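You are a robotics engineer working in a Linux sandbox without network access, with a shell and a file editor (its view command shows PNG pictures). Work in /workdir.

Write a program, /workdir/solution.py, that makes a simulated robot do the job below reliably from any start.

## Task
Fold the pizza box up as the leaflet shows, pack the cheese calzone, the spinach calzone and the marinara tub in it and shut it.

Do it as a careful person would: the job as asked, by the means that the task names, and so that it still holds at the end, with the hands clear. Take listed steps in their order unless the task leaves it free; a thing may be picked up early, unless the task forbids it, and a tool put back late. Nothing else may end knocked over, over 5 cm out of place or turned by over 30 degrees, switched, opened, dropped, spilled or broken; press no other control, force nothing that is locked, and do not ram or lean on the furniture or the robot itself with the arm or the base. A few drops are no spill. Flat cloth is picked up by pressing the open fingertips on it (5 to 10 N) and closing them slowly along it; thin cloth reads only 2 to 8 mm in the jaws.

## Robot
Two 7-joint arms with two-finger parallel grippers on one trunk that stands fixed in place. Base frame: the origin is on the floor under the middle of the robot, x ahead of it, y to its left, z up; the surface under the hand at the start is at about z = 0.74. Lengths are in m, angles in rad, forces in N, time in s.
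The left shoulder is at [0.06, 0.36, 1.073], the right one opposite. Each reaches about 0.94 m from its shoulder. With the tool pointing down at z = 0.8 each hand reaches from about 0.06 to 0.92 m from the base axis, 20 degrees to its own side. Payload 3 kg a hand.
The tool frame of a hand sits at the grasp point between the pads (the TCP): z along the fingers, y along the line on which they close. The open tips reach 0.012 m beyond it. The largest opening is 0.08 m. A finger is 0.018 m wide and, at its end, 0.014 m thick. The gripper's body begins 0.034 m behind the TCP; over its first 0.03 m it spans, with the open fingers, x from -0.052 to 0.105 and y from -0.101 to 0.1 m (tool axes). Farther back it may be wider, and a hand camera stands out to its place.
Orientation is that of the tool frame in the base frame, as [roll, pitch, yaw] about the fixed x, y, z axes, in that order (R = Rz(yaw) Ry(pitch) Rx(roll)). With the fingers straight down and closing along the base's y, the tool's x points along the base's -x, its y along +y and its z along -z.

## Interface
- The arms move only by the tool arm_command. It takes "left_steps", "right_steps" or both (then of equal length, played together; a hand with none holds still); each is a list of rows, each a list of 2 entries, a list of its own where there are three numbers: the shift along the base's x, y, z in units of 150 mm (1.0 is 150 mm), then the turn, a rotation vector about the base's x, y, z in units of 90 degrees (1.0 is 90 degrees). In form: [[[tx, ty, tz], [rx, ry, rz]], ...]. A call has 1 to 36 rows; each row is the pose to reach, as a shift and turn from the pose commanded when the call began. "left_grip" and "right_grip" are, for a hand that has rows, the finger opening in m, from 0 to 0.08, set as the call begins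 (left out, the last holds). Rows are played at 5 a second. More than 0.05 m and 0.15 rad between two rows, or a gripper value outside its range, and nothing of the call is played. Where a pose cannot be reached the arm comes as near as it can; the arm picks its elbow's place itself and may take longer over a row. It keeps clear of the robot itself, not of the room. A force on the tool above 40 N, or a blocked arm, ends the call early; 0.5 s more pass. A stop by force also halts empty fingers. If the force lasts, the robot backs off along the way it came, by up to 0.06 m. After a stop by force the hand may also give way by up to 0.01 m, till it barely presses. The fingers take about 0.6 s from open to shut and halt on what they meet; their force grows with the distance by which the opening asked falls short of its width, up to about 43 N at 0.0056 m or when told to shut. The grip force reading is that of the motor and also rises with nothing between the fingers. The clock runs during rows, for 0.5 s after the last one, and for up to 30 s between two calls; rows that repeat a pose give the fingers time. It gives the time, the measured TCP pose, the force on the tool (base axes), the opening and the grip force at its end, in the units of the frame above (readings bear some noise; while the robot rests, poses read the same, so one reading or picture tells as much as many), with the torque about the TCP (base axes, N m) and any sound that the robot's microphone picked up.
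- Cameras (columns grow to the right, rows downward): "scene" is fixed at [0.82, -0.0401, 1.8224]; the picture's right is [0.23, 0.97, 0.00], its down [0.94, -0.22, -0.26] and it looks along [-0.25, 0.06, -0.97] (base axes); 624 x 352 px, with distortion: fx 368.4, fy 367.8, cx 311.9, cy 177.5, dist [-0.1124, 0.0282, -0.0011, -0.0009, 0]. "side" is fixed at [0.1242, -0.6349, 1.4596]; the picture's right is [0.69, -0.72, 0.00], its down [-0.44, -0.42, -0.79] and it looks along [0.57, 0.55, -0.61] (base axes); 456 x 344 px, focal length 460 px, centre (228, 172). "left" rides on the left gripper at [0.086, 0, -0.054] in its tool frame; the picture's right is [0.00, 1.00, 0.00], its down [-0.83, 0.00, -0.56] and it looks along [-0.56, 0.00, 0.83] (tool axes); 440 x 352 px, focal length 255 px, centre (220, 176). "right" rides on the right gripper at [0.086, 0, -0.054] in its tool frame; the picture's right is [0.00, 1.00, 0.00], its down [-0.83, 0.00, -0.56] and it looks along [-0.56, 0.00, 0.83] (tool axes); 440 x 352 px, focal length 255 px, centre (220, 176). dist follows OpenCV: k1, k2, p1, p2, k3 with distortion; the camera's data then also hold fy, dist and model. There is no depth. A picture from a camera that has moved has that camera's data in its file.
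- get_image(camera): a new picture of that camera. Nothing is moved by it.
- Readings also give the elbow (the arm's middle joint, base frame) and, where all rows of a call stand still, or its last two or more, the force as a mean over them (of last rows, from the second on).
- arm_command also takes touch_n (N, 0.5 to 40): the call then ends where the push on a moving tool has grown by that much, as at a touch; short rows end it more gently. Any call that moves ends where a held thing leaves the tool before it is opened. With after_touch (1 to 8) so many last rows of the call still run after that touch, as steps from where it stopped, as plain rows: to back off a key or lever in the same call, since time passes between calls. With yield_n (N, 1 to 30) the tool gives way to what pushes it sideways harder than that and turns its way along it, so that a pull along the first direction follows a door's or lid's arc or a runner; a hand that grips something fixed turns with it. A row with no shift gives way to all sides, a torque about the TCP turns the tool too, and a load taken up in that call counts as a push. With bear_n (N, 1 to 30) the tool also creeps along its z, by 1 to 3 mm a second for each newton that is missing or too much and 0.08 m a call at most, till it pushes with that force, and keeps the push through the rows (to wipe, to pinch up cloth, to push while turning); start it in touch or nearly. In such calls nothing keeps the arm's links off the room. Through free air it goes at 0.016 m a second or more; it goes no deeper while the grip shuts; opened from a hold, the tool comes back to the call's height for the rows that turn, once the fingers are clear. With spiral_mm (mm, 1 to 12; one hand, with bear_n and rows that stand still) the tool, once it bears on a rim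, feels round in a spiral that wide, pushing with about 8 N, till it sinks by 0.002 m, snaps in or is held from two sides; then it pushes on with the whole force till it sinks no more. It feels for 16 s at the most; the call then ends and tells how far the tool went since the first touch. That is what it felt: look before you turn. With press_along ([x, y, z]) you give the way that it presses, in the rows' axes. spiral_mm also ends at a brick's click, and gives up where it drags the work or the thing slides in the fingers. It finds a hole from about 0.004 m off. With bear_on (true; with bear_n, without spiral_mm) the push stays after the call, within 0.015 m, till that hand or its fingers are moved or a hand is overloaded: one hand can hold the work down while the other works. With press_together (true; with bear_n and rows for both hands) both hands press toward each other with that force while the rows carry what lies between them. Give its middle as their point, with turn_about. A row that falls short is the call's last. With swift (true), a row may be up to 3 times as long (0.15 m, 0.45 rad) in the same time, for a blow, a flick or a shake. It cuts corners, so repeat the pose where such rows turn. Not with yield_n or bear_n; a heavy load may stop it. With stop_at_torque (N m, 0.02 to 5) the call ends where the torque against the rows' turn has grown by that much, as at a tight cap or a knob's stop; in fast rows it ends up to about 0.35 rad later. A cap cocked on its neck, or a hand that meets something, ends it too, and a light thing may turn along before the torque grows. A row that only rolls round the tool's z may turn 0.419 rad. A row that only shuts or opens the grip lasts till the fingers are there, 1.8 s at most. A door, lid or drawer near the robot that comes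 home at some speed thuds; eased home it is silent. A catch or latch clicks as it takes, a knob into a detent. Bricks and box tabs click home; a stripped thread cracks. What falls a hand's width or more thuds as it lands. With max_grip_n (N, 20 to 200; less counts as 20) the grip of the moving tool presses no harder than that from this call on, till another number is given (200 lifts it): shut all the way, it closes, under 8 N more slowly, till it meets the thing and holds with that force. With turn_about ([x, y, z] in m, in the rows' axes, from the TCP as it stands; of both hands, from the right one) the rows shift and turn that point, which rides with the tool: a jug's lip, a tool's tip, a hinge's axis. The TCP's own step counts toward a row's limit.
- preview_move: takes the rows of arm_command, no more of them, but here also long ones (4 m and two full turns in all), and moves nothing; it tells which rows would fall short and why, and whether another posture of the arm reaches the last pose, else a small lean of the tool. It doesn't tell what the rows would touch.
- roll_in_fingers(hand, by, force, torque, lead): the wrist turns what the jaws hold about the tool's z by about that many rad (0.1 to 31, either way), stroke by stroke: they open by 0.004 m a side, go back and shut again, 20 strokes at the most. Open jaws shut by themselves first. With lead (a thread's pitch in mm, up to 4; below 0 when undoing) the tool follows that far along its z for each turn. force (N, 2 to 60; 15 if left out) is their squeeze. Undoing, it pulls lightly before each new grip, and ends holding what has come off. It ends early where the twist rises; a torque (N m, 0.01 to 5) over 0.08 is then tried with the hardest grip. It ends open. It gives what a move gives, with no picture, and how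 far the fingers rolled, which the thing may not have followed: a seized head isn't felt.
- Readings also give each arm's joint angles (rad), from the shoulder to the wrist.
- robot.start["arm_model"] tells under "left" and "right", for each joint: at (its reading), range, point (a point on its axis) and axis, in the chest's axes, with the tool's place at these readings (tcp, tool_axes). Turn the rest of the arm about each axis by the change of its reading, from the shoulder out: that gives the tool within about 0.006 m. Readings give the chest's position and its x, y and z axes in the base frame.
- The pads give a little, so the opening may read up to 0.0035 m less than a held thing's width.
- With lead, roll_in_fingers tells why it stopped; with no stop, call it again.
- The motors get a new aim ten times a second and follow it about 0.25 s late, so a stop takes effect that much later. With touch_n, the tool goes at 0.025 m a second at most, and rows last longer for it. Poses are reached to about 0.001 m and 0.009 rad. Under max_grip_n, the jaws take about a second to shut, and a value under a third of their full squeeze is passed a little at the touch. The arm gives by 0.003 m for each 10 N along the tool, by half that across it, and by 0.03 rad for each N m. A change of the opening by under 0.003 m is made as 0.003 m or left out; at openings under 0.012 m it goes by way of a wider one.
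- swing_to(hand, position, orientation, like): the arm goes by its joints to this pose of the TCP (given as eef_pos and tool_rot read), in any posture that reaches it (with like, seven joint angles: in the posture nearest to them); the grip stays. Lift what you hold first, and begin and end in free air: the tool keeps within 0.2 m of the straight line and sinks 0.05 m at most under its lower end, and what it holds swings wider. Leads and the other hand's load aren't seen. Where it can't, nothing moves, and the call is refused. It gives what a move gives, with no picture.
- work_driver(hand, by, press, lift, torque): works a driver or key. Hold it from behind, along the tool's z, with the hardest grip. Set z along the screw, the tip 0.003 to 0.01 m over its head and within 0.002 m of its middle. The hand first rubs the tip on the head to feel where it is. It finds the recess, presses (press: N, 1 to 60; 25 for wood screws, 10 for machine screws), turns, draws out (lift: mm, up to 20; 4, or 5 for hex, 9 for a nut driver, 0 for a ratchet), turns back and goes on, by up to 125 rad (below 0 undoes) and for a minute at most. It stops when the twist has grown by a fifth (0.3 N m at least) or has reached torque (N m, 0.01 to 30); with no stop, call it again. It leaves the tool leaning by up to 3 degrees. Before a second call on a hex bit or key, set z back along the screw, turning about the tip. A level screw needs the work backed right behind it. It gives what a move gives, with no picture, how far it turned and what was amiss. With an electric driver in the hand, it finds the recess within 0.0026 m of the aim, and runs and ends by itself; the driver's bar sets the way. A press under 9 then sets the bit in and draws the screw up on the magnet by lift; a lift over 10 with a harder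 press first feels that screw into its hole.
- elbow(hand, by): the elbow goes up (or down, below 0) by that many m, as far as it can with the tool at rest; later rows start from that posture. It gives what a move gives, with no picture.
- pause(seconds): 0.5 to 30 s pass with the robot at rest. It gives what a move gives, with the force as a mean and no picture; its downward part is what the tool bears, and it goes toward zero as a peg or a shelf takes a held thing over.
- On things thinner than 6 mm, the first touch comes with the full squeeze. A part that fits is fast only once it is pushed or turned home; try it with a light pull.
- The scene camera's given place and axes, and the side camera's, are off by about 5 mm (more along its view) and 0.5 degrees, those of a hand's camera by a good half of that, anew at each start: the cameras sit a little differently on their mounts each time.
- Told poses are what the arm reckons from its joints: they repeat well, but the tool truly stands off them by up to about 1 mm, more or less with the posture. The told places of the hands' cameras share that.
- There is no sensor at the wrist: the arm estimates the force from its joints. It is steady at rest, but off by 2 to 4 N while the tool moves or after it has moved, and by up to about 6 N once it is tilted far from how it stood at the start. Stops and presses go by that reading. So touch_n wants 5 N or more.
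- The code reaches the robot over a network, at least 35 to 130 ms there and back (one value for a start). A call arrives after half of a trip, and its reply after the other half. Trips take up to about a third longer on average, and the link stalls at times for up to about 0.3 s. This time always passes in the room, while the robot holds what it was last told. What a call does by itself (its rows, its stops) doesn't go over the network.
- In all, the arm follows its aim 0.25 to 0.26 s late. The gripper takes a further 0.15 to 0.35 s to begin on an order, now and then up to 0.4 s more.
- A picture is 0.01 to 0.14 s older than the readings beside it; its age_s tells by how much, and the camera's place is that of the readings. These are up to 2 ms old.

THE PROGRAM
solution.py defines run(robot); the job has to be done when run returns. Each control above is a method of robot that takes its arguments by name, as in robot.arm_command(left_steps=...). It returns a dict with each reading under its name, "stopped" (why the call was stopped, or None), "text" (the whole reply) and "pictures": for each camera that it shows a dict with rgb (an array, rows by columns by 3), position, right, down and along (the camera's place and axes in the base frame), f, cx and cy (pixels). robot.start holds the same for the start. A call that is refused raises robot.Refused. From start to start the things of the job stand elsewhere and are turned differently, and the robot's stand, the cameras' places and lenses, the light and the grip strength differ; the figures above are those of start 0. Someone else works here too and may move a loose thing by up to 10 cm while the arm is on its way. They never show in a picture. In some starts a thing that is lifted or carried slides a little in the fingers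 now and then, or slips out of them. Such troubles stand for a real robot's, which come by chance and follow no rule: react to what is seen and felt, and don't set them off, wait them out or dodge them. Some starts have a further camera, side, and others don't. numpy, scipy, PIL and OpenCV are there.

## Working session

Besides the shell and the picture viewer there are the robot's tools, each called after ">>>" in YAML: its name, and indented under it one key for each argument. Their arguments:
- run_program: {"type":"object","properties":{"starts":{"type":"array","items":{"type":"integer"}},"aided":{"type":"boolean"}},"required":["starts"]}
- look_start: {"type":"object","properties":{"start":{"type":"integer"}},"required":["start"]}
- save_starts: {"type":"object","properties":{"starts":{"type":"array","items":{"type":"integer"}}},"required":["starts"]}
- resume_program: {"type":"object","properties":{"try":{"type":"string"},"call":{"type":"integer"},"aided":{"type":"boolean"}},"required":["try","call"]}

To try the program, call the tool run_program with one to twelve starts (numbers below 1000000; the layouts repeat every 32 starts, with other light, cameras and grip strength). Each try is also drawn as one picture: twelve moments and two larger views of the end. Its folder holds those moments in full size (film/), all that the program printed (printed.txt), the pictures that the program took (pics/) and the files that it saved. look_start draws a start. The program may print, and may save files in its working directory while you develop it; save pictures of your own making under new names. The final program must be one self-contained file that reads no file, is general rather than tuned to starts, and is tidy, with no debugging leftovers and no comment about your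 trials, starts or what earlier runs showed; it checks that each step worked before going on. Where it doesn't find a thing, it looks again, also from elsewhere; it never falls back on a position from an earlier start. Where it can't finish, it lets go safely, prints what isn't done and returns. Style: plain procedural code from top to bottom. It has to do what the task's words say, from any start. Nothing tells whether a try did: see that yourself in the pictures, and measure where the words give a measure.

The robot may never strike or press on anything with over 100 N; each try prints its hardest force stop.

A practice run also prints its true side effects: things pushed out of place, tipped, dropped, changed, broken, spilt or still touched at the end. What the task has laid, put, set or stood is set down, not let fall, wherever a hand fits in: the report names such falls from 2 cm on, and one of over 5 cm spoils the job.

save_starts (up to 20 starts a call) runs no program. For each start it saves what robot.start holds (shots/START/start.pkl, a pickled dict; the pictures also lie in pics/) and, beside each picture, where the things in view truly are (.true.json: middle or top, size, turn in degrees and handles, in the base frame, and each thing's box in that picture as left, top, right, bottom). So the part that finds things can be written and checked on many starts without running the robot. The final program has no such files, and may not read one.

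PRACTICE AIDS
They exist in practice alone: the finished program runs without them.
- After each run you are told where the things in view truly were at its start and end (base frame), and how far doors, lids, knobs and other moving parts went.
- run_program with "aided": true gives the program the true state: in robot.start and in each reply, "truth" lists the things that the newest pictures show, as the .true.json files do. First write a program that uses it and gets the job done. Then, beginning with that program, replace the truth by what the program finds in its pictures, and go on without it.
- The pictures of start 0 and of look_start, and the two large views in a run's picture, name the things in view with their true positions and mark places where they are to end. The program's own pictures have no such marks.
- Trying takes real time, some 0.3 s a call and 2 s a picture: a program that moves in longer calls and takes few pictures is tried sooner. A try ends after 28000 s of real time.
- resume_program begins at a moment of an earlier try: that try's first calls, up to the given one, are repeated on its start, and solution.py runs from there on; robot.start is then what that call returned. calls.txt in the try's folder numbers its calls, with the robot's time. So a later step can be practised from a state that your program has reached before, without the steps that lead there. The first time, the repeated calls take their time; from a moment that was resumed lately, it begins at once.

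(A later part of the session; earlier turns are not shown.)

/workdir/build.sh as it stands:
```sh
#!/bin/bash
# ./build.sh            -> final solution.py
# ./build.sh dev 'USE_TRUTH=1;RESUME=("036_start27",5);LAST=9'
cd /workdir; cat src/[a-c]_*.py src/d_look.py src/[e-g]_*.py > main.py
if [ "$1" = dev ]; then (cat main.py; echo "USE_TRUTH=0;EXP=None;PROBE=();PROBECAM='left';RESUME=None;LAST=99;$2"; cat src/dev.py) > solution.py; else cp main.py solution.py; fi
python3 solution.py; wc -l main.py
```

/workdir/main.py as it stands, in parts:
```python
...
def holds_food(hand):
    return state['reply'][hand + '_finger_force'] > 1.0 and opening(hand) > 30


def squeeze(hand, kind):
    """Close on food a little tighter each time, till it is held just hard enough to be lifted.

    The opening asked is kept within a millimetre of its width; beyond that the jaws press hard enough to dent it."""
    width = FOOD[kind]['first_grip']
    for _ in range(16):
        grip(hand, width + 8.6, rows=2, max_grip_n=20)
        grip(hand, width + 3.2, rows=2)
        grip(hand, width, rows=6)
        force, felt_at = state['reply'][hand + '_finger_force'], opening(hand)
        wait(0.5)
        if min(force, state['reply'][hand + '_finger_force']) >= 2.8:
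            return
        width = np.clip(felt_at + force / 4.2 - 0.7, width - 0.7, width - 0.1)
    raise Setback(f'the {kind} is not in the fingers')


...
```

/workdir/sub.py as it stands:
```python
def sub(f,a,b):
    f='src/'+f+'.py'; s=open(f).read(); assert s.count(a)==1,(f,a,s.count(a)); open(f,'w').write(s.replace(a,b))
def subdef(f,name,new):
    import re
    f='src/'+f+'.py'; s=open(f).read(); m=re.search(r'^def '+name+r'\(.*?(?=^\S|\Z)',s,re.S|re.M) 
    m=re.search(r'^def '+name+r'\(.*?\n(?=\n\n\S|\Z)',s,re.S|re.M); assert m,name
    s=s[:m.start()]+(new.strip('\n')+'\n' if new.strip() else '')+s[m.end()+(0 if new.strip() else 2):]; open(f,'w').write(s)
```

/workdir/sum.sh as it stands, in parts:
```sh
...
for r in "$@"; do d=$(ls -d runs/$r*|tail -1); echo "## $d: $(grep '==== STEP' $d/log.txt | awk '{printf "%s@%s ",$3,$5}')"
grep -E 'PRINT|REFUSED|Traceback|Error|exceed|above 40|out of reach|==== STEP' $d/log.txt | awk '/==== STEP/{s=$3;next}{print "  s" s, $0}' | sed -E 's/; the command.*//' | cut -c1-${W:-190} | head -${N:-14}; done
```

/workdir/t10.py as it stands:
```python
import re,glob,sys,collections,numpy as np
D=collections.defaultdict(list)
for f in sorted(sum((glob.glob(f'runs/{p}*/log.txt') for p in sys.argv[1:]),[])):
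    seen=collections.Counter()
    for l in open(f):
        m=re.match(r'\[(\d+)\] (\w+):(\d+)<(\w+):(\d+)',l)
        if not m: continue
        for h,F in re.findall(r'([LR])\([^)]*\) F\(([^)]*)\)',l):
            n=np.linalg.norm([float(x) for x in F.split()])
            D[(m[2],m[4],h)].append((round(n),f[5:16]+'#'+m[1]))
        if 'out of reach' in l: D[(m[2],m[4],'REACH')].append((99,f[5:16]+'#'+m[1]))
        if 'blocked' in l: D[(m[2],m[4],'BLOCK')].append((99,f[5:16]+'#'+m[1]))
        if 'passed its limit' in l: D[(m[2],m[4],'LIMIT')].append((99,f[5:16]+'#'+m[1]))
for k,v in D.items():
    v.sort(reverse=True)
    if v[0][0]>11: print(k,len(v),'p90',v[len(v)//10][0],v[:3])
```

>>> run_program:
  starts: [108,112,113,114,115,116]
  aided: true

```text
start 108: the program ran to its end; ended at 1615 s after 670 calls; force stops 0; side effects: none; picture: runs/079_start108/film.png
truly, at the start (base frame, m): pizza box middle [0.656, -0.137, 0.741], turned -179.0 degrees; cheese calzone middle [0.677, 0.269, 0.753], turned 35.0 degrees; pizza box inside top [0.656, -0.139, 0.743], turned -179.0 degrees; spinach calzone middle [0.685, 0.161, 0.753], turned -158.0 degrees; marinara tub middle [0.873, 0.056, 0.754], turned -173.0 degrees; pizza box right back ear middle [0.541, -0.263, 0.741], turned to 0.0 degrees (shut 90.0, open 0.0); pizza box right side middle [0.538, -0.14, 0.741], turned to 0.0 degrees (shut 90.0, open 0.0); pizza box back wall middle [0.659, -0.261, 0.741], turned to -0.0 degrees (shut 90.0, open 0.0); pizza box right lid wing middle [0.554, -0.385, 0.741], turned to 0.0 degrees (shut 90.0, open 0.0); pizza box right front ear middle [0.535, -0.018, 0.741], turned to -0.0 degrees (shut 90.0, open 0.0); pizza box lid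 middle [0.662, -0.379, 0.741], turned to 0.0 degrees (shut 90.0, open 0.0); pizza box front wall middle [0.653, -0.014, 0.741], turned to -0.0 degrees (shut 90.0, open 0.0); pizza box left back ear middle [0.777, -0.257, 0.741], turned to 0.0 degrees (shut 90.0, open 0.0); pizza box wall top middle [0.652, 0.016, 0.741], turned to -0.0 degrees (shut 90.0, open 0.0); pizza box left side middle [0.774, -0.135, 0.741], turned to 0.0 degrees (shut 90.0, open 0.0); pizza box inner wall middle [0.652, 0.045, 0.741], turned to -0.0 degrees (shut 90.0, open 0.0)
truly, at the end (base frame, m): pizza box middle [0.609, -0.006, 0.741], turned 91.0 degrees; cheese calzone middle [0.582, 0.028, 0.756], turned -179.0 degrees; pizza box inside top [0.607, -0.006, 0.743], turned 91.0 degrees; spinach calzone middle [0.584, -0.043, 0.756], turned 1.0 degrees; marinara tub middle [0.66, -0.007, 0.757], turned -171.0 degrees
truly, parts that move: pizza box right back ear turns from 90 (shut) to 0 (open) degrees: 0 at the start, 0 to 121.9 on the way, 89.6 at the end; pizza box right side turns from 90 (shut) to 0 (open) degrees: 0 at the start, 0 to 103.5 on the way, 89.5 at the end; pizza box back wall turns from 90 (shut) to 0 (open) degrees: -0 at the start, -0.6 to 90.5 on the way, 89.6 at the end; pizza box right lid wing turns from 90 (shut) to 0 (open) degrees: 0 at the start, 0 to 114.8 on the way, 88 at the end; pizza box right front ear turns from 90 (shut) to 0 (open) degrees: -0 at the start, -0 to 107.6 on the way, 89.6 at the end; pizza box lid turns from 90 (shut) to 0 (open) degrees: 0 at the start, -1.5 to 92.4 on the way, 92.4 at the end; pizza box front wall turns from 90 (shut) to 0 (open) degrees: -0 at the start, -0 to 99.6 on the way, 89.5 at the end; pizza box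 left back ear turns from 90 (shut) to 0 (open) degrees: 0 at the start, -0.1 to 127.3 on the way, 89.6 at the end
The box is folded, packed and shut.

start 112: the program ran to its end; ended at 1560 s after 630 calls; force stops 0; side effects: none; picture: runs/079_start112/film.png
truly, at the start (base frame, m): pizza box middle [0.59, -0.077, 0.741], turned -167.0 degrees; cheese calzone middle [0.807, 0.03, 0.753], turned 109.0 degrees; pizza box inside top [0.59, -0.078, 0.743], turned -167.0 degrees; spinach calzone middle [0.85, 0.142, 0.753], turned -8.0 degrees; marinara tub middle [0.641, 0.212, 0.754], turned 65.0 degrees; pizza box back wall middle [0.618, -0.197, 0.741], turned to -0.0 degrees (shut 90.0, open 0.0); pizza box lid middle [0.646, -0.311, 0.741], turned to 0.0 degrees (shut 90.0, open 0.0); pizza box inner wall middle [0.547, 0.101, 0.741], turned to -0.0 degrees (shut 90.0, open 0.0); pizza box left back ear middle [0.733, -0.168, 0.741], turned to 0.0 degrees (shut 90.0, open 0.0); pizza box left lid wing middle [0.752, -0.29, 0.741], turned to 0.0 degrees (shut 90.0, open 0.0); pizza box right back ear middle [0.503, -0.223, 0.741], turned to 0.0 degrees (shut 90.0, open 0.0); pizza box wall top middle [0.554, 0.072, 0.741], turned to -0.0 degrees (shut 90.0, open 0.0); pizza box right lid wing middle [0.542, -0.34, 0.741], turned to 0.0 degrees (shut 90.0, open 0.0); pizza box left front ear middle [0.676, 0.07, 0.741], turned to -0.0 degrees (shut 90.0, open 0.0); pizza box left side middle [0.705, -0.049, 0.741], turned to 0.0 degrees (shut 90.0, open 0.0); pizza box front wall middle [0.561, 0.043, 0.741], turned to -0.0 degrees (shut 90.0, open 0.0)
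truly, at the end (base frame, m): pizza box middle [0.613, -0.001, 0.741], turned 91.0 degrees; cheese calzone middle [0.587, 0.034, 0.756], turned -180.0 degrees; pizza box inside top [0.611, -0.001, 0.743], turned 91.0 degrees; spinach calzone middle [0.59, -0.037, 0.756], turned 0.0 degrees; marinara tub middle [0.666, 0.0, 0.757], turned 66.0 degrees
truly, parts that move: pizza box back wall turns from 90 (shut) to 0 (open) degrees: -0 at the start, -0.7 to 90.5 on the way, 89.4 at the end; pizza box lid turns from 90 (shut) to 0 (open) degrees: 0 at the start, -1.6 to 92.7 on the way, 92.7 at the end; pizza box inner wall turns from 90 (shut) to 0 (open) degrees: -0 at the start, -0 to 111 on the way, 88.7 at the end; pizza box left back ear turns from 90 (shut) to 0 (open) degrees: 0 at the start, 0 to 130 on the way, 89.6 at the end; pizza box left lid wing turns from 90 (shut) to 0 (open) degrees: 0 at the start, 0 to 111.8 on the way, 88 at the end; pizza box right back ear turns from 90 (shut) to 0 (open) degrees: 0 at the start, 0 to 122.7 on the way, 89.6 at the end; pizza box wall top turns from 90 (shut) to 0 (open) degrees: -0 at the start, -0 to 98.3 on the way, 90.5 at the end; pizza box right lid wing turns from 90 (shut) to 0 (open) degrees: 0 at the start, -0.3 to 114.1 on the way, 88 at the end
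The box is folded, packed and shut.

start 113: the program ran to its end; ended at 1467 s after 600 calls; force stops 0; side effects: none; picture: runs/079_start113/film.png
truly, at the start (base frame, m): pizza box middle [0.682, -0.1, 0.741], turned -176.0 degrees; cheese calzone middle [0.702, 0.187, 0.753], turned 88.0 degrees; pizza box inside top [0.682, -0.101, 0.743], turned -176.0 degrees; spinach calzone middle [0.85, 0.233, 0.753], turned 151.0 degrees; marinara tub middle [0.561, 0.199, 0.754], turned 131.0 degrees; pizza box right side middle [0.564, -0.107, 0.741], turned to 0.0 degrees (shut 90.0, open 0.0); pizza box right back ear middle [0.572, -0.229, 0.741], turned to 0.0 degrees (shut 90.0, open 0.0); pizza box right front ear middle [0.557, 0.015, 0.741], turned to -0.0 degrees (shut 90.0, open 0.0); pizza box back wall middle [0.69, -0.223, 0.741], turned to -0.0 degrees (shut 90.0, open 0.0); pizza box front wall middle [0.674, 0.024, 0.741], turned to -0.0 degrees (shut 90.0, open 0.0); pizza box wall top middle [0.672, 0.053, 0.741], turned to -0.0 degrees (shut 90.0, open 0.0); pizza box left side middle [0.8, -0.092, 0.741], turned to 0.0 degrees (shut 90.0, open 0.0); pizza box inner wall middle [0.671, 0.083, 0.741], turned to -0.0 degrees (shut 90.0, open 0.0); pizza box right lid wing middle [0.59, -0.351, 0.741], turned to 0.0 degrees (shut 90.0, open 0.0); pizza box left back ear middle [0.807, -0.214, 0.741], turned to 0.0 degrees (shut 90.0, open 0.0); pizza box left front ear middle [0.792, 0.03, 0.741], turned to -0.0 degrees (shut 90.0, open 0.0)
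truly, at the end (base frame, m): pizza box middle [0.613, -0.007, 0.741], turned 91.0 degrees; cheese calzone middle [0.584, 0.027, 0.756], turned -179.0 degrees; pizza box inside top [0.611, -0.007, 0.743], turned 91.0 degrees; spinach calzone middle [0.589, -0.045, 0.756], turned 1.0 degrees; marinara tub middle [0.665, -0.006, 0.757], turned 132.0 degrees
truly, parts that move: pizza box right side turns from 90 (shut) to 0 (open) degrees: 0 at the start, 0 to 103.6 on the way, 89.5 at the end; pizza box right back ear turns from 90 (shut) to 0 (open) degrees: 0 at the start, -0.4 to 122.4 on the way, 89.6 at the end; pizza box right front ear turns from 90 (shut) to 0 (open) degrees: -0 at the start, -0 to 109.8 on the way, 89.6 at the end; pizza box back wall turns from 90 (shut) to 0 (open) degrees: -0 at the start, -0.5 to 90.4 on the way, 89.9 at the end; pizza box front wall turns from 90 (shut) to 0 (open) degrees: -0 at the start, -0 to 101.8 on the way, 89.5 at the end; pizza box wall top turns from 90 (shut) to 0 (open) degrees: -0 at the start, -0 to 98.3 on the way, 90.4 at the end; pizza box left side turns from 90 (shut) to 0 (open) degrees: 0 at the start, 0 to 103.4 on the way, 89.5 at the end; pizza box inner wall turns from 90 (shut) to 0 (open) degrees: -0 at the start, -0 to 109.1 on the way, 88.8 at the end
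The box is folded, packed and shut.

start 114: the program ran to its end; ended at 1512 s after 614 calls; force stops 0; side effects: none; picture: runs/079_start114/film.png
truly, at the start (base frame, m): pizza box middle [0.664, -0.134, 0.741], turned -177.0 degrees; cheese calzone middle [0.533, 0.117, 0.753], turned 50.0 degrees; pizza box inside top [0.665, -0.136, 0.743], turned -177.0 degrees; spinach calzone middle [0.657, 0.19, 0.753], turned 81.0 degrees; marinara tub middle [0.658, 0.326, 0.754], turned 21.0 degrees; pizza box back wall middle [0.67, -0.257, 0.741], turned to -0.0 degrees (shut 90.0, open 0.0); pizza box right back ear middle [0.552, -0.262, 0.741], turned to 0.0 degrees (shut 90.0, open 0.0); pizza box lid middle [0.675, -0.375, 0.741], turned to 0.0 degrees (shut 90.0, open 0.0); pizza box right lid wing middle [0.568, -0.384, 0.741], turned to 0.0 degrees (shut 90.0, open 0.0); pizza box right side middle [0.546, -0.139, 0.741], turned to 0.0 degrees (shut 90.0, open 0.0); pizza box left back ear middle [0.788, -0.251, 0.741], turned to 0.0 degrees (shut 90.0, open 0.0); pizza box left lid wing middle [0.783, -0.374, 0.741], turned to 0.0 degrees (shut 90.0, open 0.0); pizza box lid flap middle [0.681, -0.488, 0.741], turned to 0.0 degrees (shut 90.0, open 0.0); pizza box left side middle [0.782, -0.129, 0.741], turned to 0.0 degrees (shut 90.0, open 0.0); pizza box inner wall middle [0.656, 0.048, 0.741], turned to -0.0 degrees (shut 90.0, open 0.0); pizza box front wall middle [0.659, -0.011, 0.741], turned to -0.0 degrees (shut 90.0, open 0.0)
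truly, at the end (base frame, m): pizza box middle [0.613, 0.001, 0.741], turned 91.0 degrees; cheese calzone middle [0.588, -0.036, 0.756], turned 1.0 degrees; pizza box inside top [0.611, 0.001, 0.743], turned 91.0 degrees; spinach calzone middle [0.586, 0.035, 0.756], turned -180.0 degrees; marinara tub middle [0.665, 0.001, 0.757], turned 22.0 degrees
truly, parts that move: pizza box back wall turns from 90 (shut) to 0 (open) degrees: -0 at the start, -0.7 to 90.4 on the way, 89.7 at the end; pizza box right back ear turns from 90 (shut) to 0 (open) degrees: 0 at the start, 0 to 128.1 on the way, 89.6 at the end; pizza box lid turns from 90 (shut) to 0 (open) degrees: 0 at the start, -1.6 to 92.4 on the way, 92.4 at the end; pizza box right lid wing turns from 90 (shut) to 0 (open) degrees: 0 at the start, 0 to 114.8 on the way, 88 at the end; pizza box right side turns from 90 (shut) to 0 (open) degrees: 0 at the start, 0 to 103.3 on the way, 89.5 at the end; pizza box left back ear turns from 90 (shut) to 0 (open) degrees: 0 at the start, -0.1 to 123.1 on the way, 89.6 at the end; pizza box left lid wing turns from 90 (shut) to 0 (open) degrees: 0 at the start, -0.2 to 111.1 on the way, 88 at the end; pizza box lid flap turns from 90 (shut) to 0 (open) degrees: 0 at the start, -2.2 to 113.4 on the way, 87.7 at the end
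The box is folded, packed and shut.

start 115: the program ran to its end; ended at 1460 s after 578 calls; force stops 0; side effects: none; picture: runs/079_start115/film.png
truly, at the start (base frame, m): pizza box middle [0.663, -0.002, 0.741], turned -161.0 degrees; cheese calzone middle [0.605, 0.308, 0.753], turned 41.0 degrees; pizza box inside top [0.664, -0.004, 0.743], turned -161.0 degrees; spinach calzone middle [0.804, 0.319, 0.753], turned -38.0 degrees; marinara tub middle [0.849, 0.092, 0.754], turned 141.0 degrees; pizza box right side middle [0.552, -0.04, 0.741], turned to 0.0 degrees (shut 90.0, open 0.0); pizza box inner wall middle [0.604, 0.171, 0.741], turned to 0.0 degrees (shut 90.0, open 0.0); pizza box right back ear middle [0.592, -0.156, 0.741], turned to 0.0 degrees (shut 90.0, open 0.0); pizza box wall top middle [0.614, 0.143, 0.741], turned to -0.0 degrees (shut 90.0, open 0.0); pizza box right front ear middle [0.512, 0.075, 0.741], turned to -0.0 degrees (shut 90.0, open 0.0); pizza box front wall middle [0.623, 0.115, 0.741], turned to -0.0 degrees (shut 90.0, open 0.0); pizza box back wall middle [0.704, -0.119, 0.741], turned to -0.0 degrees (shut 90.0, open 0.0); pizza box right lid wing middle [0.641, -0.269, 0.741], turned to 0.0 degrees (shut 90.0, open 0.0); pizza box left front ear middle [0.735, 0.152, 0.741], turned to -0.0 degrees (shut 90.0, open 0.0); pizza box lid middle [0.742, -0.23, 0.741], turned to 0.0 degrees (shut 90.0, open 0.0); pizza box left side middle [0.775, 0.036, 0.741], turned to 0.0 degrees (shut 90.0, open 0.0)
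truly, at the end (base frame, m): pizza box middle [0.606, 0.0, 0.741], turned 89.0 degrees; cheese calzone middle [0.581, 0.034, 0.756], turned 179.0 degrees; pizza box inside top [0.605, 0.0, 0.743], turned 89.0 degrees; spinach calzone middle [0.579, -0.039, 0.756], turned -1.0 degrees; marinara tub middle [0.657, -0.003, 0.757], turned 140.0 degrees
truly, parts that move: pizza box right side turns from 90 (shut) to 0 (open) degrees: 0 at the start, 0 to 104 on the way, 89.5 at the end; pizza box inner wall turns from 90 (shut) to 0 (open) degrees: 0 at the start, 0 to 111.3 on the way, 89.1 at the end; pizza box right back ear turns from 90 (shut) to 0 (open) degrees: 0 at the start, 0 to 124.2 on the way, 89.6 at the end; pizza box wall top turns from 90 (shut) to 0 (open) degrees: -0 at the start, -0 to 98.2 on the way, 90.2 at the end; pizza box right front ear turns from 90 (shut) to 0 (open) degrees: -0 at the start, -0.5 to 108.2 on the way, 89.6 at the end; pizza box front wall turns from 90 (shut) to 0 (open) degrees: -0 at the start, -0 to 100.5 on the way, 89.5 at the end; pizza box back wall turns from 90 (shut) to 0 (open) degrees: -0 at the start, -0.6 to 90.4 on the way, 89.8 at the end; pizza box right lid wing turns from 90 (shut) to 0 (open) degrees: 0 at the start, -0.1 to 115.1 on the way, 88 at the end
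The box is folded, packed and shut.

start 116: the program ran to its end; ended at 1497 s after 616 calls; force stops 0; side effects: none; picture: runs/079_start116/film.png
truly, at the start (base frame, m): pizza box middle [0.689, -0.115, 0.741], turned -167.0 degrees; cheese calzone middle [0.626, 0.18, 0.753], turned 95.0 degrees; pizza box inside top [0.689, -0.116, 0.743], turned -167.0 degrees; spinach calzone middle [0.759, 0.282, 0.753], turned 82.0 degrees; marinara tub middle [0.796, 0.114, 0.754], turned -83.0 degrees; pizza box right side middle [0.574, -0.142, 0.741], turned to 0.0 degrees (shut 90.0, open 0.0); pizza box right back ear middle [0.602, -0.261, 0.741], turned to 0.0 degrees (shut 90.0, open 0.0); pizza box right front ear middle [0.546, -0.023, 0.741], turned to -0.0 degrees (shut 90.0, open 0.0); pizza box back wall middle [0.717, -0.235, 0.741], turned to -0.0 degrees (shut 90.0, open 0.0); pizza box right lid wing middle [0.641, -0.378, 0.741], turned to 0.0 degrees (shut 90.0, open 0.0); pizza box front wall middle [0.66, 0.005, 0.741], turned to -0.0 degrees (shut 90.0, open 0.0); pizza box wall top middle [0.653, 0.034, 0.741], turned to -0.0 degrees (shut 90.0, open 0.0); pizza box lid middle [0.745, -0.35, 0.741], turned to 0.0 degrees (shut 90.0, open 0.0); pizza box inner wall middle [0.647, 0.063, 0.741], turned to -0.0 degrees (shut 90.0, open 0.0); pizza box left side middle [0.804, -0.087, 0.741], turned to 0.0 degrees (shut 90.0, open 0.0); pizza box left back ear middle [0.832, -0.207, 0.741], turned to 0.0 degrees (shut 90.0, open 0.0)
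truly, at the end (base frame, m): pizza box middle [0.665, -0.002, 0.741], turned 89.0 degrees; cheese calzone middle [0.64, 0.034, 0.756], turned 178.0 degrees; pizza box inside top [0.663, -0.002, 0.743], turned 89.0 degrees; spinach calzone middle [0.64, -0.038, 0.756], turned -2.0 degrees; marinara tub middle [0.715, -0.004, 0.757], turned -80.0 degrees
truly, parts that move: pizza box right side turns from 90 (shut) to 0 (open) degrees: 0 at the start, 0 to 104.1 on the way, 89.5 at the end; pizza box right back ear turns from 90 (shut) to 0 (open) degrees: 0 at the start, 0 to 122.7 on the way, 89.7 at the end; pizza box right front ear turns from 90 (shut) to 0 (open) degrees: -0 at the start, -0.1 to 108.2 on the way, 89.6 at the end; pizza box back wall turns from 90 (shut) to 0 (open) degrees: -0 at the start, -0.6 to 90.4 on the way, 90.1 at the end; pizza box right lid wing turns from 90 (shut) to 0 (open) degrees: 0 at the start, -0.1 to 114.4 on the way, 88 at the end; pizza box front wall turns from 90 (shut) to 0 (open) degrees: -0 at the start, -0 to 99.6 on the way, 89.5 at the end; pizza box wall top turns from 90 (shut) to 0 (open) degrees: -0 at the start, -0 to 98.2 on the way, 89.9 at the end; pizza box lid turns from 90 (shut) to 0 (open) degrees: 0 at the start, -1.5 to 91.9 on the way, 91.9 at the end
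The box is folded, packed and shut.
```

```bash
cd /workdir; ./build.sh; cp main.py good_079.py; python3 t10.py 079; grep -h "raise_front_wall" runs/079_start108/log.txt runs/079_start116/log.txt | grep -v SW | cut -c1-150; for d in runs/079*; do echo $d; grep -E "^\[[0-9]+\] (squeeze|bring)" $d/log.txt | sed -E 's/.*op([0-9.]+)\/([0-9.]+).*/\1\/\2/' | awk -F/ '$1<46.9 || $2>8 {printf "%s ",$0}'; echo; done
```

```text
1647 main.py
('travel', 'park', 'R') 120 p90 4 [(15, '079_start11#278'), (15, '079_start11#277'), (15, '079_start11#257')]
('drag_blank', 'fold_right_side', 'R') 13 p90 13 [(14, '079_start11#64'), (13, '079_start11#91'), (13, '079_start11#76')]
('shift_box', 'drag_blank', 'R') 16 p90 14 [(14, '079_start11#80'), (14, '079_start11#78'), (14, '079_start11#77')]
('travel', 'fold_ear', 'R') 36 p90 17 [(17, '079_start11#246'), (17, '079_start11#245'), (17, '079_start11#238')]
('fold_ear', 'fold_ears', 'R') 72 p90 16 [(19, '079_start11#236'), (18, '079_start11#247'), (18, '079_start11#242')]
('approach', 'fold_ear', 'R') 24 p90 17 [(18, '079_start11#237'), (17, '079_start11#248'), (17, '079_start11#240')]
('pinch', 'fold_ear', 'R') 24 p90 16 [(18, '079_start11#238'), (16, '079_start11#270'), (16, '079_start11#259')]
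('let_go', 'fold_ear', 'R') 48 p90 16 [(17, '079_start11#243'), (16, '079_start11#275'), (16, '079_start11#265')]
('fold_ears', 'fold_and_look', 'R') 6 p90 18 [(18, '079_start11#234'), (17, '079_start11#220'), (16, '079_start11#237')]
('let_go', 'fold_ears', 'R') 12 p90 15 [(16, '079_start11#279'), (15, '079_start11#258'), (15, '079_start11#244')]
('raise_front_wall', 'fold_and_look', 'R') 36 p90 24 [(26, '079_start11#279'), (26, '079_start11#277'), (25, '079_start11#251')]
('travel', 'raise_front_wall', 'R') 6 p90 24 [(24, '079_start11#278'), (24, '079_start11#250'), (23, '079_start11#296')]
('approach', 'raise_front_wall', 'R') 6 p90 24 [(24, '079_start11#280'), (24, '079_start11#278'), (24, '079_start11#252')]
('stand_sides_upright', 'roll_front_wall', 'R') 30 p90 21 [(23, '079_start11#306'), (21, '079_start11#309'), (21, '079_start11#307')]
('roll_front_wall', 'fold_and_look', 'L') 23 p90 11 [(13, '079_start11#340'), (13, '079_start11#318'), (11, '079_start11#292')]
('roll_front_wall', 'fold_and_look', 'R') 30 p90 21 [(24, '079_start11#307'), (23, '079_start11#309'), (22, '079_start11#308')]
('close', 'roll_front_wall', 'L') 18 p90 17 [(22, '079_start11#313'), (17, '079_start11#333'), (17, '079_start11#287')]
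('close', 'roll_front_wall', 'R') 18 p90 25 [(27, '079_start11#313'), (25, '079_start11#315'), (24, '079_start11#312')]
('close', 'rock', 'L') 34 p90 15 [(18, '079_start11#334'), (15, '079_start11#315'), (15, '079_start11#314')]
('close', 'rock', 'R') 34 p90 27 [(27, '079_start11#317'), (27, '079_start11#316'), (27, '079_start11#315')]
('press_tabs', 'roll_front_wall', 'L') 18 p90 33 [(35, '079_start10#298'), (33, '079_start11#327'), (32, '079_start11#321')]
('press_tabs', 'roll_front_wall', 'R') 18 p90 17 [(18, '079_start11#320'), (17, '079_start11#326'), (17, '079_start11#321')]
('lift_off', 'press_tabs', 'R') 6 p90 19 [(19, '079_start11#322'), (17, '079_start11#328'), (14, '079_start11#321')]
('press_tabs', 'slide_tray', 'L') 36 p90 31 [(33, '079_start11#350'), (33, '079_start10#321'), (31, '079_start11#377')]
('press_tabs', 'roll_front_wall', 'REACH') 2 p90 99 [(99, '079_start11#341'), (99, '079_start11#293')]
[246] touch_card:1087<raise_front_wall:1293  R(-0.3 -45.7 26.9) F(-0.4 -0.5 0.5) op70.0/0.0
[247] touch_card:1088<raise_front_wall:1293  R(-0.3 -45.2 17.2) F(-0.1 -0.3 1.1) op70.0/0.1 stopped in row 7 (right hand): the force on the tool chang
[248] raise_front_wall:1294<fold_and_look:1566  R(0.1 -45.2 16.7) F(-6.8 -0.6 22.6) op70.5/1.1
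[250] raise_front_wall:1296<fold_and_look:1566  L(-85.6 236.9 -7.1) F(-0.8 -1.2 2.5) op0.0/18.2 R(0.5 -45.3 16.6) F(-4.7 0.6 22.4) op70.5/1.8
[251] approach:1150<raise_front_wall:1297  L(-85.2 212.7 -6.7) F(-0.5 3.1 2.2) op0.0/18.2 R(0.6 -45.5 16.6) F(-4.0 0.6 21.7) op70.5/1.2
[252] raise_front_wall:1298<fold_and_look:1566  L(-85.0 194.0 47.6) F(-2.4 2.5 1.5) op0.0/17.8 R(0.7 -45.6 16.6) F(-3.5 0.3 21.8) op70.5/1.5
[253] raise_front_wall:1301<fold_and_look:1566  L(-84.4 104.1 41.8) F(1.3 6.0 3.0) op0.0/18.3 R(1.6 -47.7 16.8) F(-1.3 -3.0 20.7) op70.5/0.8
[256] raise_front_wall:1303<fold_and_look:1566  L(-85.7 227.7 142.0) F(0.2 -1.8 1.7) op0.0/17.8 R(1.8 -47.7 16.8) F(-0.6 -4.0 19.8) op70.5/1.4
[257] raise_front_wall:1304<fold_and_look:1566  R(-0.5 -45.9 108.2) F(0.1 -0.8 -0.5) op70.0/0.0
[275] touch_card:1087<raise_front_wall:1293  R(0.6 -45.9 26.9) F(0.3 0.5 1.5) op70.0/0.1
[276] touch_card:1088<raise_front_wall:1293  R(0.3 -45.8 17.6) F(1.7 1.6 3.4) op70.0/0.1 stopped in row 8 (right hand): the force on the tool changed 
[277] raise_front_wall:1294<fold_and_look:1566  R(0.5 -45.7 17.2) F(-5.5 1.3 23.6) op70.0/0.2
[279] raise_front_wall:1296<fold_and_look:1566  L(-84.2 237.0 -6.8) F(0.6 1.6 -0.4) op0.0/18.0 R(1.1 -45.9 17.2) F(-3.8 1.4 25.2) op70.0/0.0
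[280] approach:1150<raise_front_wall:1297  L(-84.5 212.2 -6.6) F(0.3 3.0 0.1) op0.0/18.4 R(1.1 -46.0 17.2) F(-3.1 1.2 24.1) op70.0/0.1
[281] raise_front_wall:1298<fold_and_look:1566  L(-84.0 195.0 48.7) F(-1.0 9.9 1.5) op0.0/18.3 R(1.4 -46.2 17.2) F(-1.6 1.1 23.2) op70.0/0.1
[282] raise_front_wall:1301<fold_and_look:1566  L(-84.0 104.2 41.6) F(1.2 7.0 0.5) op0.0/17.9 R(2.4 -47.6 17.3) F(-1.2 0.0 21.2) op70.0/0.2
[285] raise_front_wall:1303<fold_and_look:1566  L(-84.9 227.3 142.4) F(0.1 1.3 0.0) op0.0/17.9 R(2.6 -47.7 17.3) F(-0.4 -0.7 21.0) op70.0/0.0
[286] raise_front_wall:1304<fold_and_look:1566  R(-0.3 -45.3 108.3) F(0.3 1.3 0.4) op70.0/0.1
runs/079_start108
52.7/17.9 52.7/18.1 52.7/17.5 52.7/18.2 52.7/18.2 52.7/18.0 52.7/17.6 46.7/0.1 46.0/0.2 45.5/0.8 45.2/0.8 45.0/2.3 45.0/2.2 45.0/3.0 45.0/2.7 45.0/2.3 45.0/2.1 42.5/18.4 42.5/18.2 42.5/18.1 42.5/17.6 42.5/18.5 42.5/18.2 42.5/18.3 46.0/0.6 46.0/0.0 46.0/1.6 45.7/2.2 45.7/2.2 45.7/2.1 45.7/3.1 45.7/4.5 45.7/4.0 45.7/3.9 45.7/4.4 45.7/3.9 45.7/5.2 45.7/4.4 45.7/4.7 46.2/0.1 46.2/0.0 45.7/1.2 44.7/3.9 44.7/4.0 44.7/3.5 44.7/4.2 44.7/4.3 44.7/3.6 44.7/3.8 44.7/3.9 52.2/22.0 52.2/22.9 52.2/22.5 52.2/23.3 52.2/22.5 52.2/22.9 52.2/22.5 
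runs/079_start112
46.2/0.1 46.2/0.1 45.5/1.2 44.6/5.2 44.6/5.4 44.6/4.9 44.6/5.2 44.6/5.6 44.6/4.8 44.6/5.1 46.5/0.1 45.9/2.2 45.9/1.1 45.9/2.3 45.5/8.5 45.5/8.7 45.5/8.4 45.5/8.9 45.5/8.8 45.5/8.8 45.5/9.0 46.5/0.0 45.9/1.8 46.2/0.6 45.9/2.7 44.6/32.8 44.6/33.1 44.6/33.0 44.6/33.1 44.6/32.7 44.6/33.1 44.6/32.9 46.5/0.0 45.9/0.8 44.2/4.9 44.2/5.0 44.2/4.6 44.2/4.8 44.2/5.3 44.2/4.6 44.2/5.2 52.8/18.2 52.8/18.2 52.8/17.6 52.8/18.4 52.8/18.1 52.8/18.0 52.8/17.8 
runs/079_start113
46.5/0.1 45.8/0.8 45.4/1.3 44.5/4.5 44.5/4.2 44.5/4.5 44.5/4.3 44.5/4.3 44.5/4.7 44.5/4.7 46.7/0.0 46.0/0.6 46.0/3.1 46.0/2.6 46.0/1.9 46.0/2.3 46.0/2.6 46.0/2.3 46.0/2.0 46.0/0.1 44.5/3.9 44.5/3.9 44.5/3.5 44.5/4.2 44.5/4.0 44.5/4.3 44.5/4.2 44.5/4.4 52.6/16.5 52.6/16.6 52.6/15.9 52.6/16.4 52.6/16.2 52.6/15.8 52.6/16.6 
runs/079_start114
46.1/0.1 46.1/0.0 45.8/3.1 45.8/3.4 45.8/3.7 45.8/3.6 45.8/3.2 45.8/2.6 45.8/3.6 45.8/3.2 46.1/0.1 46.1/0.0 45.4/1.2 44.2/5.3 44.2/4.9 44.2/4.9 44.2/5.1 44.2/5.2 44.2/5.3 44.2/4.9 46.1/0.1 46.1/0.1 45.8/2.8 44.5/32.5 44.5/32.6 44.5/32.2 44.5/32.3 44.5/31.9 44.5/32.1 44.5/32.1 52.8/17.4 52.8/17.3 52.8/17.6 52.8/17.6 52.8/17.9 52.8/17.7 52.8/17.7 
runs/079_start115
52.8/18.0 52.8/18.3 52.8/18.5 52.8/18.1 52.8/18.3 52.8/17.9 52.8/18.0 46.7/0.0 45.8/1.4 45.2/9.4 45.2/9.7 45.2/9.4 45.2/9.2 45.2/9.3 45.2/9.0 45.2/9.4 45.2/9.4 46.1/0.0 46.1/0.7 44.4/5.3 44.4/4.5 44.4/5.2 44.4/4.9 44.4/5.1 44.4/4.9 44.4/4.5 52.5/18.2 52.5/17.5 52.5/17.7 52.5/17.4 52.5/16.9 52.5/17.4 52.5/17.9 
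runs/079_start116
46.1/0.1 44.8/20.8 44.8/20.8 44.8/20.4 44.8/20.6 44.8/21.1 44.8/20.6 44.8/20.5 52.2/21.9 52.2/23.0 52.2/22.4 52.2/22.4 52.2/22.5 51.9/21.8 51.9/21.9 51.9/22.3 46.8/0.1 46.1/0.3 45.8/2.1 44.8/21.4 44.8/21.3 44.8/21.2 44.8/21.5 44.8/20.8 44.8/21.1 44.8/21.1 46.8/0.0 46.1/0.7 44.7/4.1 44.7/4.1 44.7/4.1 44.7/3.4 44.7/3.6 44.7/3.9 44.7/3.9 51.9/22.1 51.9/23.2 51.9/22.1 51.9/22.3 51.9/22.2 51.9/21.8 51.9/21.8 
```

```bash
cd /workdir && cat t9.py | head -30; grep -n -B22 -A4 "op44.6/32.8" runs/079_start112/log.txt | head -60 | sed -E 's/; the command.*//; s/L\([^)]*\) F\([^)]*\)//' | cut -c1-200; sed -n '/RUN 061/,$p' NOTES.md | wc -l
```

```text
import re,glob,pickle,numpy as np,os
rows=[]
for d in sorted(glob.glob('runs/05[79]*')+glob.glob('runs/060*')+glob.glob('runs/06[6-9]*')+glob.glob('runs/07*')):
    if not os.path.exists(d+'/looks'): continue
    L=open(d+'/log.txt').read().split('\n'); looks=[pickle.load(open(f,'rb')) for f in sorted(glob.glob(d+'/looks/*.pkl'))]
    for i,l in enumerate(L):
        if re.match(r'\[\d+\] squeeze',l) and 'squeeze' not in L[i-1]:
            c=int(l[1:l.index(']')]); q=[x for x in looks if x['call']<c]
            if not q: continue
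            q=q[-1]; x,y,yaw=q['state']['box']; p=np.array([float(v) for v in re.search(r'[LR]\(([^)]*)\)',l).group(1).split()])
            a=np.radians(yaw); w=np.array([x,y])+np.array([[np.cos(a),-np.sin(a)],[np.sin(a),np.cos(a)]])@p[:2]/1000
            k,t=min(((k,t) for k,t in q['T'].items() if 'calz' in k or 'tub' in k),key=lambda e:np.linalg.norm(w-e[1]['centre'][:2]))
            if 'tub' in k: continue
            b=np.radians(t['yaw']); u=np.array([np.cos(b),np.sin(b)]); v=np.array([-u[1],u[0]]); o=(w-t['centre'][:2])*1000
            ty=q['tool'][1][:2,1]; tw=np.degrees(np.arctan2(ty@u,abs(ty@v))); res=[]; j=i
            while 'squeeze' in L[j]: j+=1
            res=[re.search(r'op(\S+)',L[m]).group(1) for m in range(i+2,j,2)][:3]+['|',re.search(r'op(\S+)',L[j]).group(1) if 'op' in L[j] else '']
            rows.append((k[:2],f"{d[5:]:12s} {k[:2]} along {o@u:5.1f} across {o@v:5.1f} flip {int(np.sign(ty@v)):2d} tw {tw:4.0f} z {p[2]:.1f} "+' '.join(res)))
for k,r in sorted(rows,key=lambda r:r[0]): print(r)
377-[468] travel:271<view:341 SW  op79.5/0.0
378-FOOD [39, 40, 41] True t(640.0 213.0)0e(-1.0 1.0) c(679.4 331.5)-71e(-0.6 0.5) c(813.6 285.3)173e(-3.4 0.3)
379-==== STEP 11 call 471 t=1218.7 cpu=51: pack the first calzone 
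380-[472] travel:271<hover_over:934 SW  op79.5/0.1
381-[473] hover_over:935<carry:960   op79.5/0.1
382-[476] carry:961<pack:1018   op79.5/0.0
383-[477] carry:962<pack:1018   op79.5/0.0
384-[478] carry:964<pack:1018   op79.5/0.0
385-[479] squeeze:911<carry:965   op54.5/0.0
386-[480] squeeze:912<carry:965   op49.5/0.2
387-[481] squeeze:913<carry:965   op46.5/0.0
388-[483] squeeze:911<carry:965   op54.5/0.1
389-[484] squeeze:912<carry:965   op48.5/0.0
390-[485] squeeze:913<carry:965   op45.9/1.8
391-[487] squeeze:911<carry:965   op54.1/0.0
392-[488] squeeze:912<carry:965   op48.8/0.2
393-[489] squeeze:913<carry:965   op46.2/0.6
394-[491] squeeze:911<carry:965   op54.1/0.1
395-[492] squeeze:912<carry:965   op49.2/0.1
396-[493] squeeze:913<carry:965   op45.9/2.7
397-[495] squeeze:911<carry:965   op53.8/0.0
398-[496] squeeze:912<carry:965   op48.8/0.0
399:[497] squeeze:913<carry:965   op44.6/32.8
400-[499] bring:949<carry:968   op44.6/33.1
401-[500] bring:949<carry:968   op44.6/33.0
402-[501] bring:949<carry:968   op44.6/33.1
403-[502] bring:949<carry:968   op44.6/32.7
18
```

```bash
cd /workdir && for f in $(grep -l "slipped out" runs/0[5-7]*/log.txt); do echo $f; grep -B6 "slipped out" $f | sed -E 's/; the command.*//; s/ F\([^)]*\)//; s/<[a-z_]+:[0-9]+//; s/stopped in row.*left the tool.*/LEFT/' | cut -c1-90 | tr '\n' '|' | sed 's/--|/\n/g'; echo; done
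```

```text
runs/060_start15/log.txt
[497] carry:952  L(-284.2 66.0 17.0) op79.8/0.1|[498] squeeze:900  L(-284.2 66.1 17.0) op55.9/0.1|[499] squeeze:902  L(-284.2 66.0 17.0) op49.8/0.1|[500] squeeze:903  L(-284.2 66.0 17.0) op45.2/9.0|[502] bring:937  L(-284.3 66.0 24.7) op45.2/8.5|[503] bring:937  L(-284.2 65.6 82.9) op42.9/0.0 LEFT|PRINT Setback: the calzone has slipped out|
runs/060_start38/log.txt
[63] squeeze:902  L(-98.6 283.0 15.9) op51.0/0.0|[64] squeeze:903  L(-98.7 283.1 15.9) op45.4/6.4|[66] bring:937  L(-98.7 283.2 23.2) op45.4/6.1|[67] bring:937  L(-98.8 282.6 53.5) op45.4/6.8|[68] bring:937  L(-89.8 366.4 53.7) op45.4/5.9|[69] bring:937  L(-80.7 450.4 53.8) op44.0/0.0|PRINT Setback: the calzone has slipped out|
runs/060_start44/log.txt
[44] squeeze:903  L(220.4 185.3 23.9) op52.9/17.6|[46] bring:937  L(220.4 185.6 30.9) op52.9/18.1|[47] bring:937  L(220.0 185.5 61.1) op52.9/17.6|[48] bring:937  L(202.7 262.6 62.0) op52.9/18.1|[49] bring:937  L(185.3 339.7 61.8) op52.9/17.7|[50] bring:937  L(168.0 418.0 62.3) op52.2/0.1 LEFT|PRINT Setback: the tub has slipped out|
runs/060_start56/log.txt
[513] carry:950  L(-226.3 -69.6 16.1) op79.8/0.0|[514] carry:952  L(-226.4 -69.6 16.0) op79.8/0.1|[515] squeeze:900  L(-226.4 -69.6 16.0) op55.7/0.0|[516] squeeze:902  L(-226.4 -69.6 16.0) op49.6/0.0|[517] squeeze:903  L(-226.5 -69.6 15.9) op44.7/0.0|[519] bring:937  L(-226.4 -69.9 23.6) op44.7/0.5|PRINT Setback: the calzone has slipped out|
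[557] carry:950  L(-144.8 -17.2 20.4) op57.7/0.0|[558] carry:952  L(-144.9 -17.3 20.2) op57.7/0.0|[559] squeeze:900  L(-144.9 -17.3 20.2) op54.8/0.1|[560] squeeze:902  L(-144.9 -17.3 20.2) op49.6/0.1|[561] squeeze:903  L(-144.9 -17.4 20.2) op44.7/0.6|[563] bring:937  L(-144.9 -16.9 28.7) op44.7/0.1|PRINT Setback: the calzone has slipped out|
runs/067_start9/log.txt
[489] carry:955  L(-287.9 -74.1 16.9) op79.8/0.1|[490] squeeze:901  L(-287.9 -74.2 16.8) op55.9/0.0|[491] squeeze:902  L(-287.9 -74.2 16.8) op46.7/0.0|[492] squeeze:903  L(-287.9 -74.1 16.8) op45.6/5.7|[494] bring:940  L(-288.1 -74.5 24.3) op45.6/5.8|[495] bring:940  L(-288.0 -75.0 82.6) op44.1/0.1 LEFT|PRINT Setback: the calzone has slipped out|
runs/068_start17/log.txt
[43] squeeze:902  L(187.1 322.8 16.6) op47.9/0.0|[44] squeeze:903  L(187.2 322.9 16.6) op44.9/2.4|[46] bring:940  L(187.5 323.4 24.1) op44.9/2.5|[47] bring:940  L(187.0 323.7 54.3) op44.9/2.4|[48] bring:940  L(176.2 341.4 55.3) op44.9/2.5|[49] bring:940  L(165.8 359.8 55.5) op43.9/0.0 LEFT|PRINT Setback: the calzone has slipped out|
[503] squeeze:903  L(-197.5 257.8 16.8) op45.2/2.0|[505] squeeze:901  L(-197.5 257.8 16.8) op54.5/0.0|[506] squeeze:902  L(-197.5 257.8 16.8) op47.2/0.1|[507] squeeze:903  L(-197.5 257.8 16.8) op44.6/3.5|[509] bring:940  L(-197.6 258.0 23.4) op44.6/3.3|[510] bring:940  L(-197.1 257.7 82.4) op43.2/0.0 LEFT|PRINT Setback: the calzone has slipped out|
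runs/068_start25/log.txt
[84] squeeze:903  L(128.6 295.8 24.0) op52.4/17.6|[86] bring:940  L(129.2 295.9 32.3) op52.0/34.9|[87] bring:940  L(129.2 296.1 61.6) op52.0/34.8|[88] bring:940  L(100.8 322.1 62.5) op52.0/34.7|[89] bring:940  L(73.5 349.2 62.4) op52.0/35.1|[90] bring:940  L(46.3 375.7 62.8) op52.0/0.0 LEFT|PRINT Setback: the tub has slipped out|
runs/070_start27/log.txt
[41] carry:963  L(-64.0 365.4 16.9) op80.0/0.1|[42] squeeze:909  L(-63.8 365.5 15.9) op55.0/0.1|[43] squeeze:910  L(-63.8 365.5 15.9) op48.9/0.1|[44] squeeze:911  L(-63.8 365.5 15.9) op45.6/5.3|[46] bring:948  L(-63.8 365.8 24.7) op45.6/4.6|[47] bring:948  L(-64.3 365.5 54.6) op46.2/0.1|PRINT Setback: the calzone has slipped out|
```

```bash
cd /workdir && cat > p.py <<'E'
from sub import *
sub('e_food', "_finger_force']) >= 2.8:", "_finger_force']) >= 1.8:")
sub('e_food', "_finger_force'] > 1.0 and", "_finger_force'] > 0.7 and")
E
PYTHONPATH=. python3 p.py; ./build.sh dev ''; cat runs/07[09]*/log.txt runs/06[78]*/log.txt | grep -E "^\[[0-9]+\] (squeeze|carry|hover)" | sed -E 's/.*op([0-9.]+)\/([0-9.]+).*/\1 \2/' | awk '$1>47.5 && ($1<51||$1>55.5) {print $2}' | sort -n | uniq -c | tr '\n' ';'
```

```text
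1647 main.py
    455 0.0;    414 0.1;     43 0.2;      4 0.3;      1 3.0;
```

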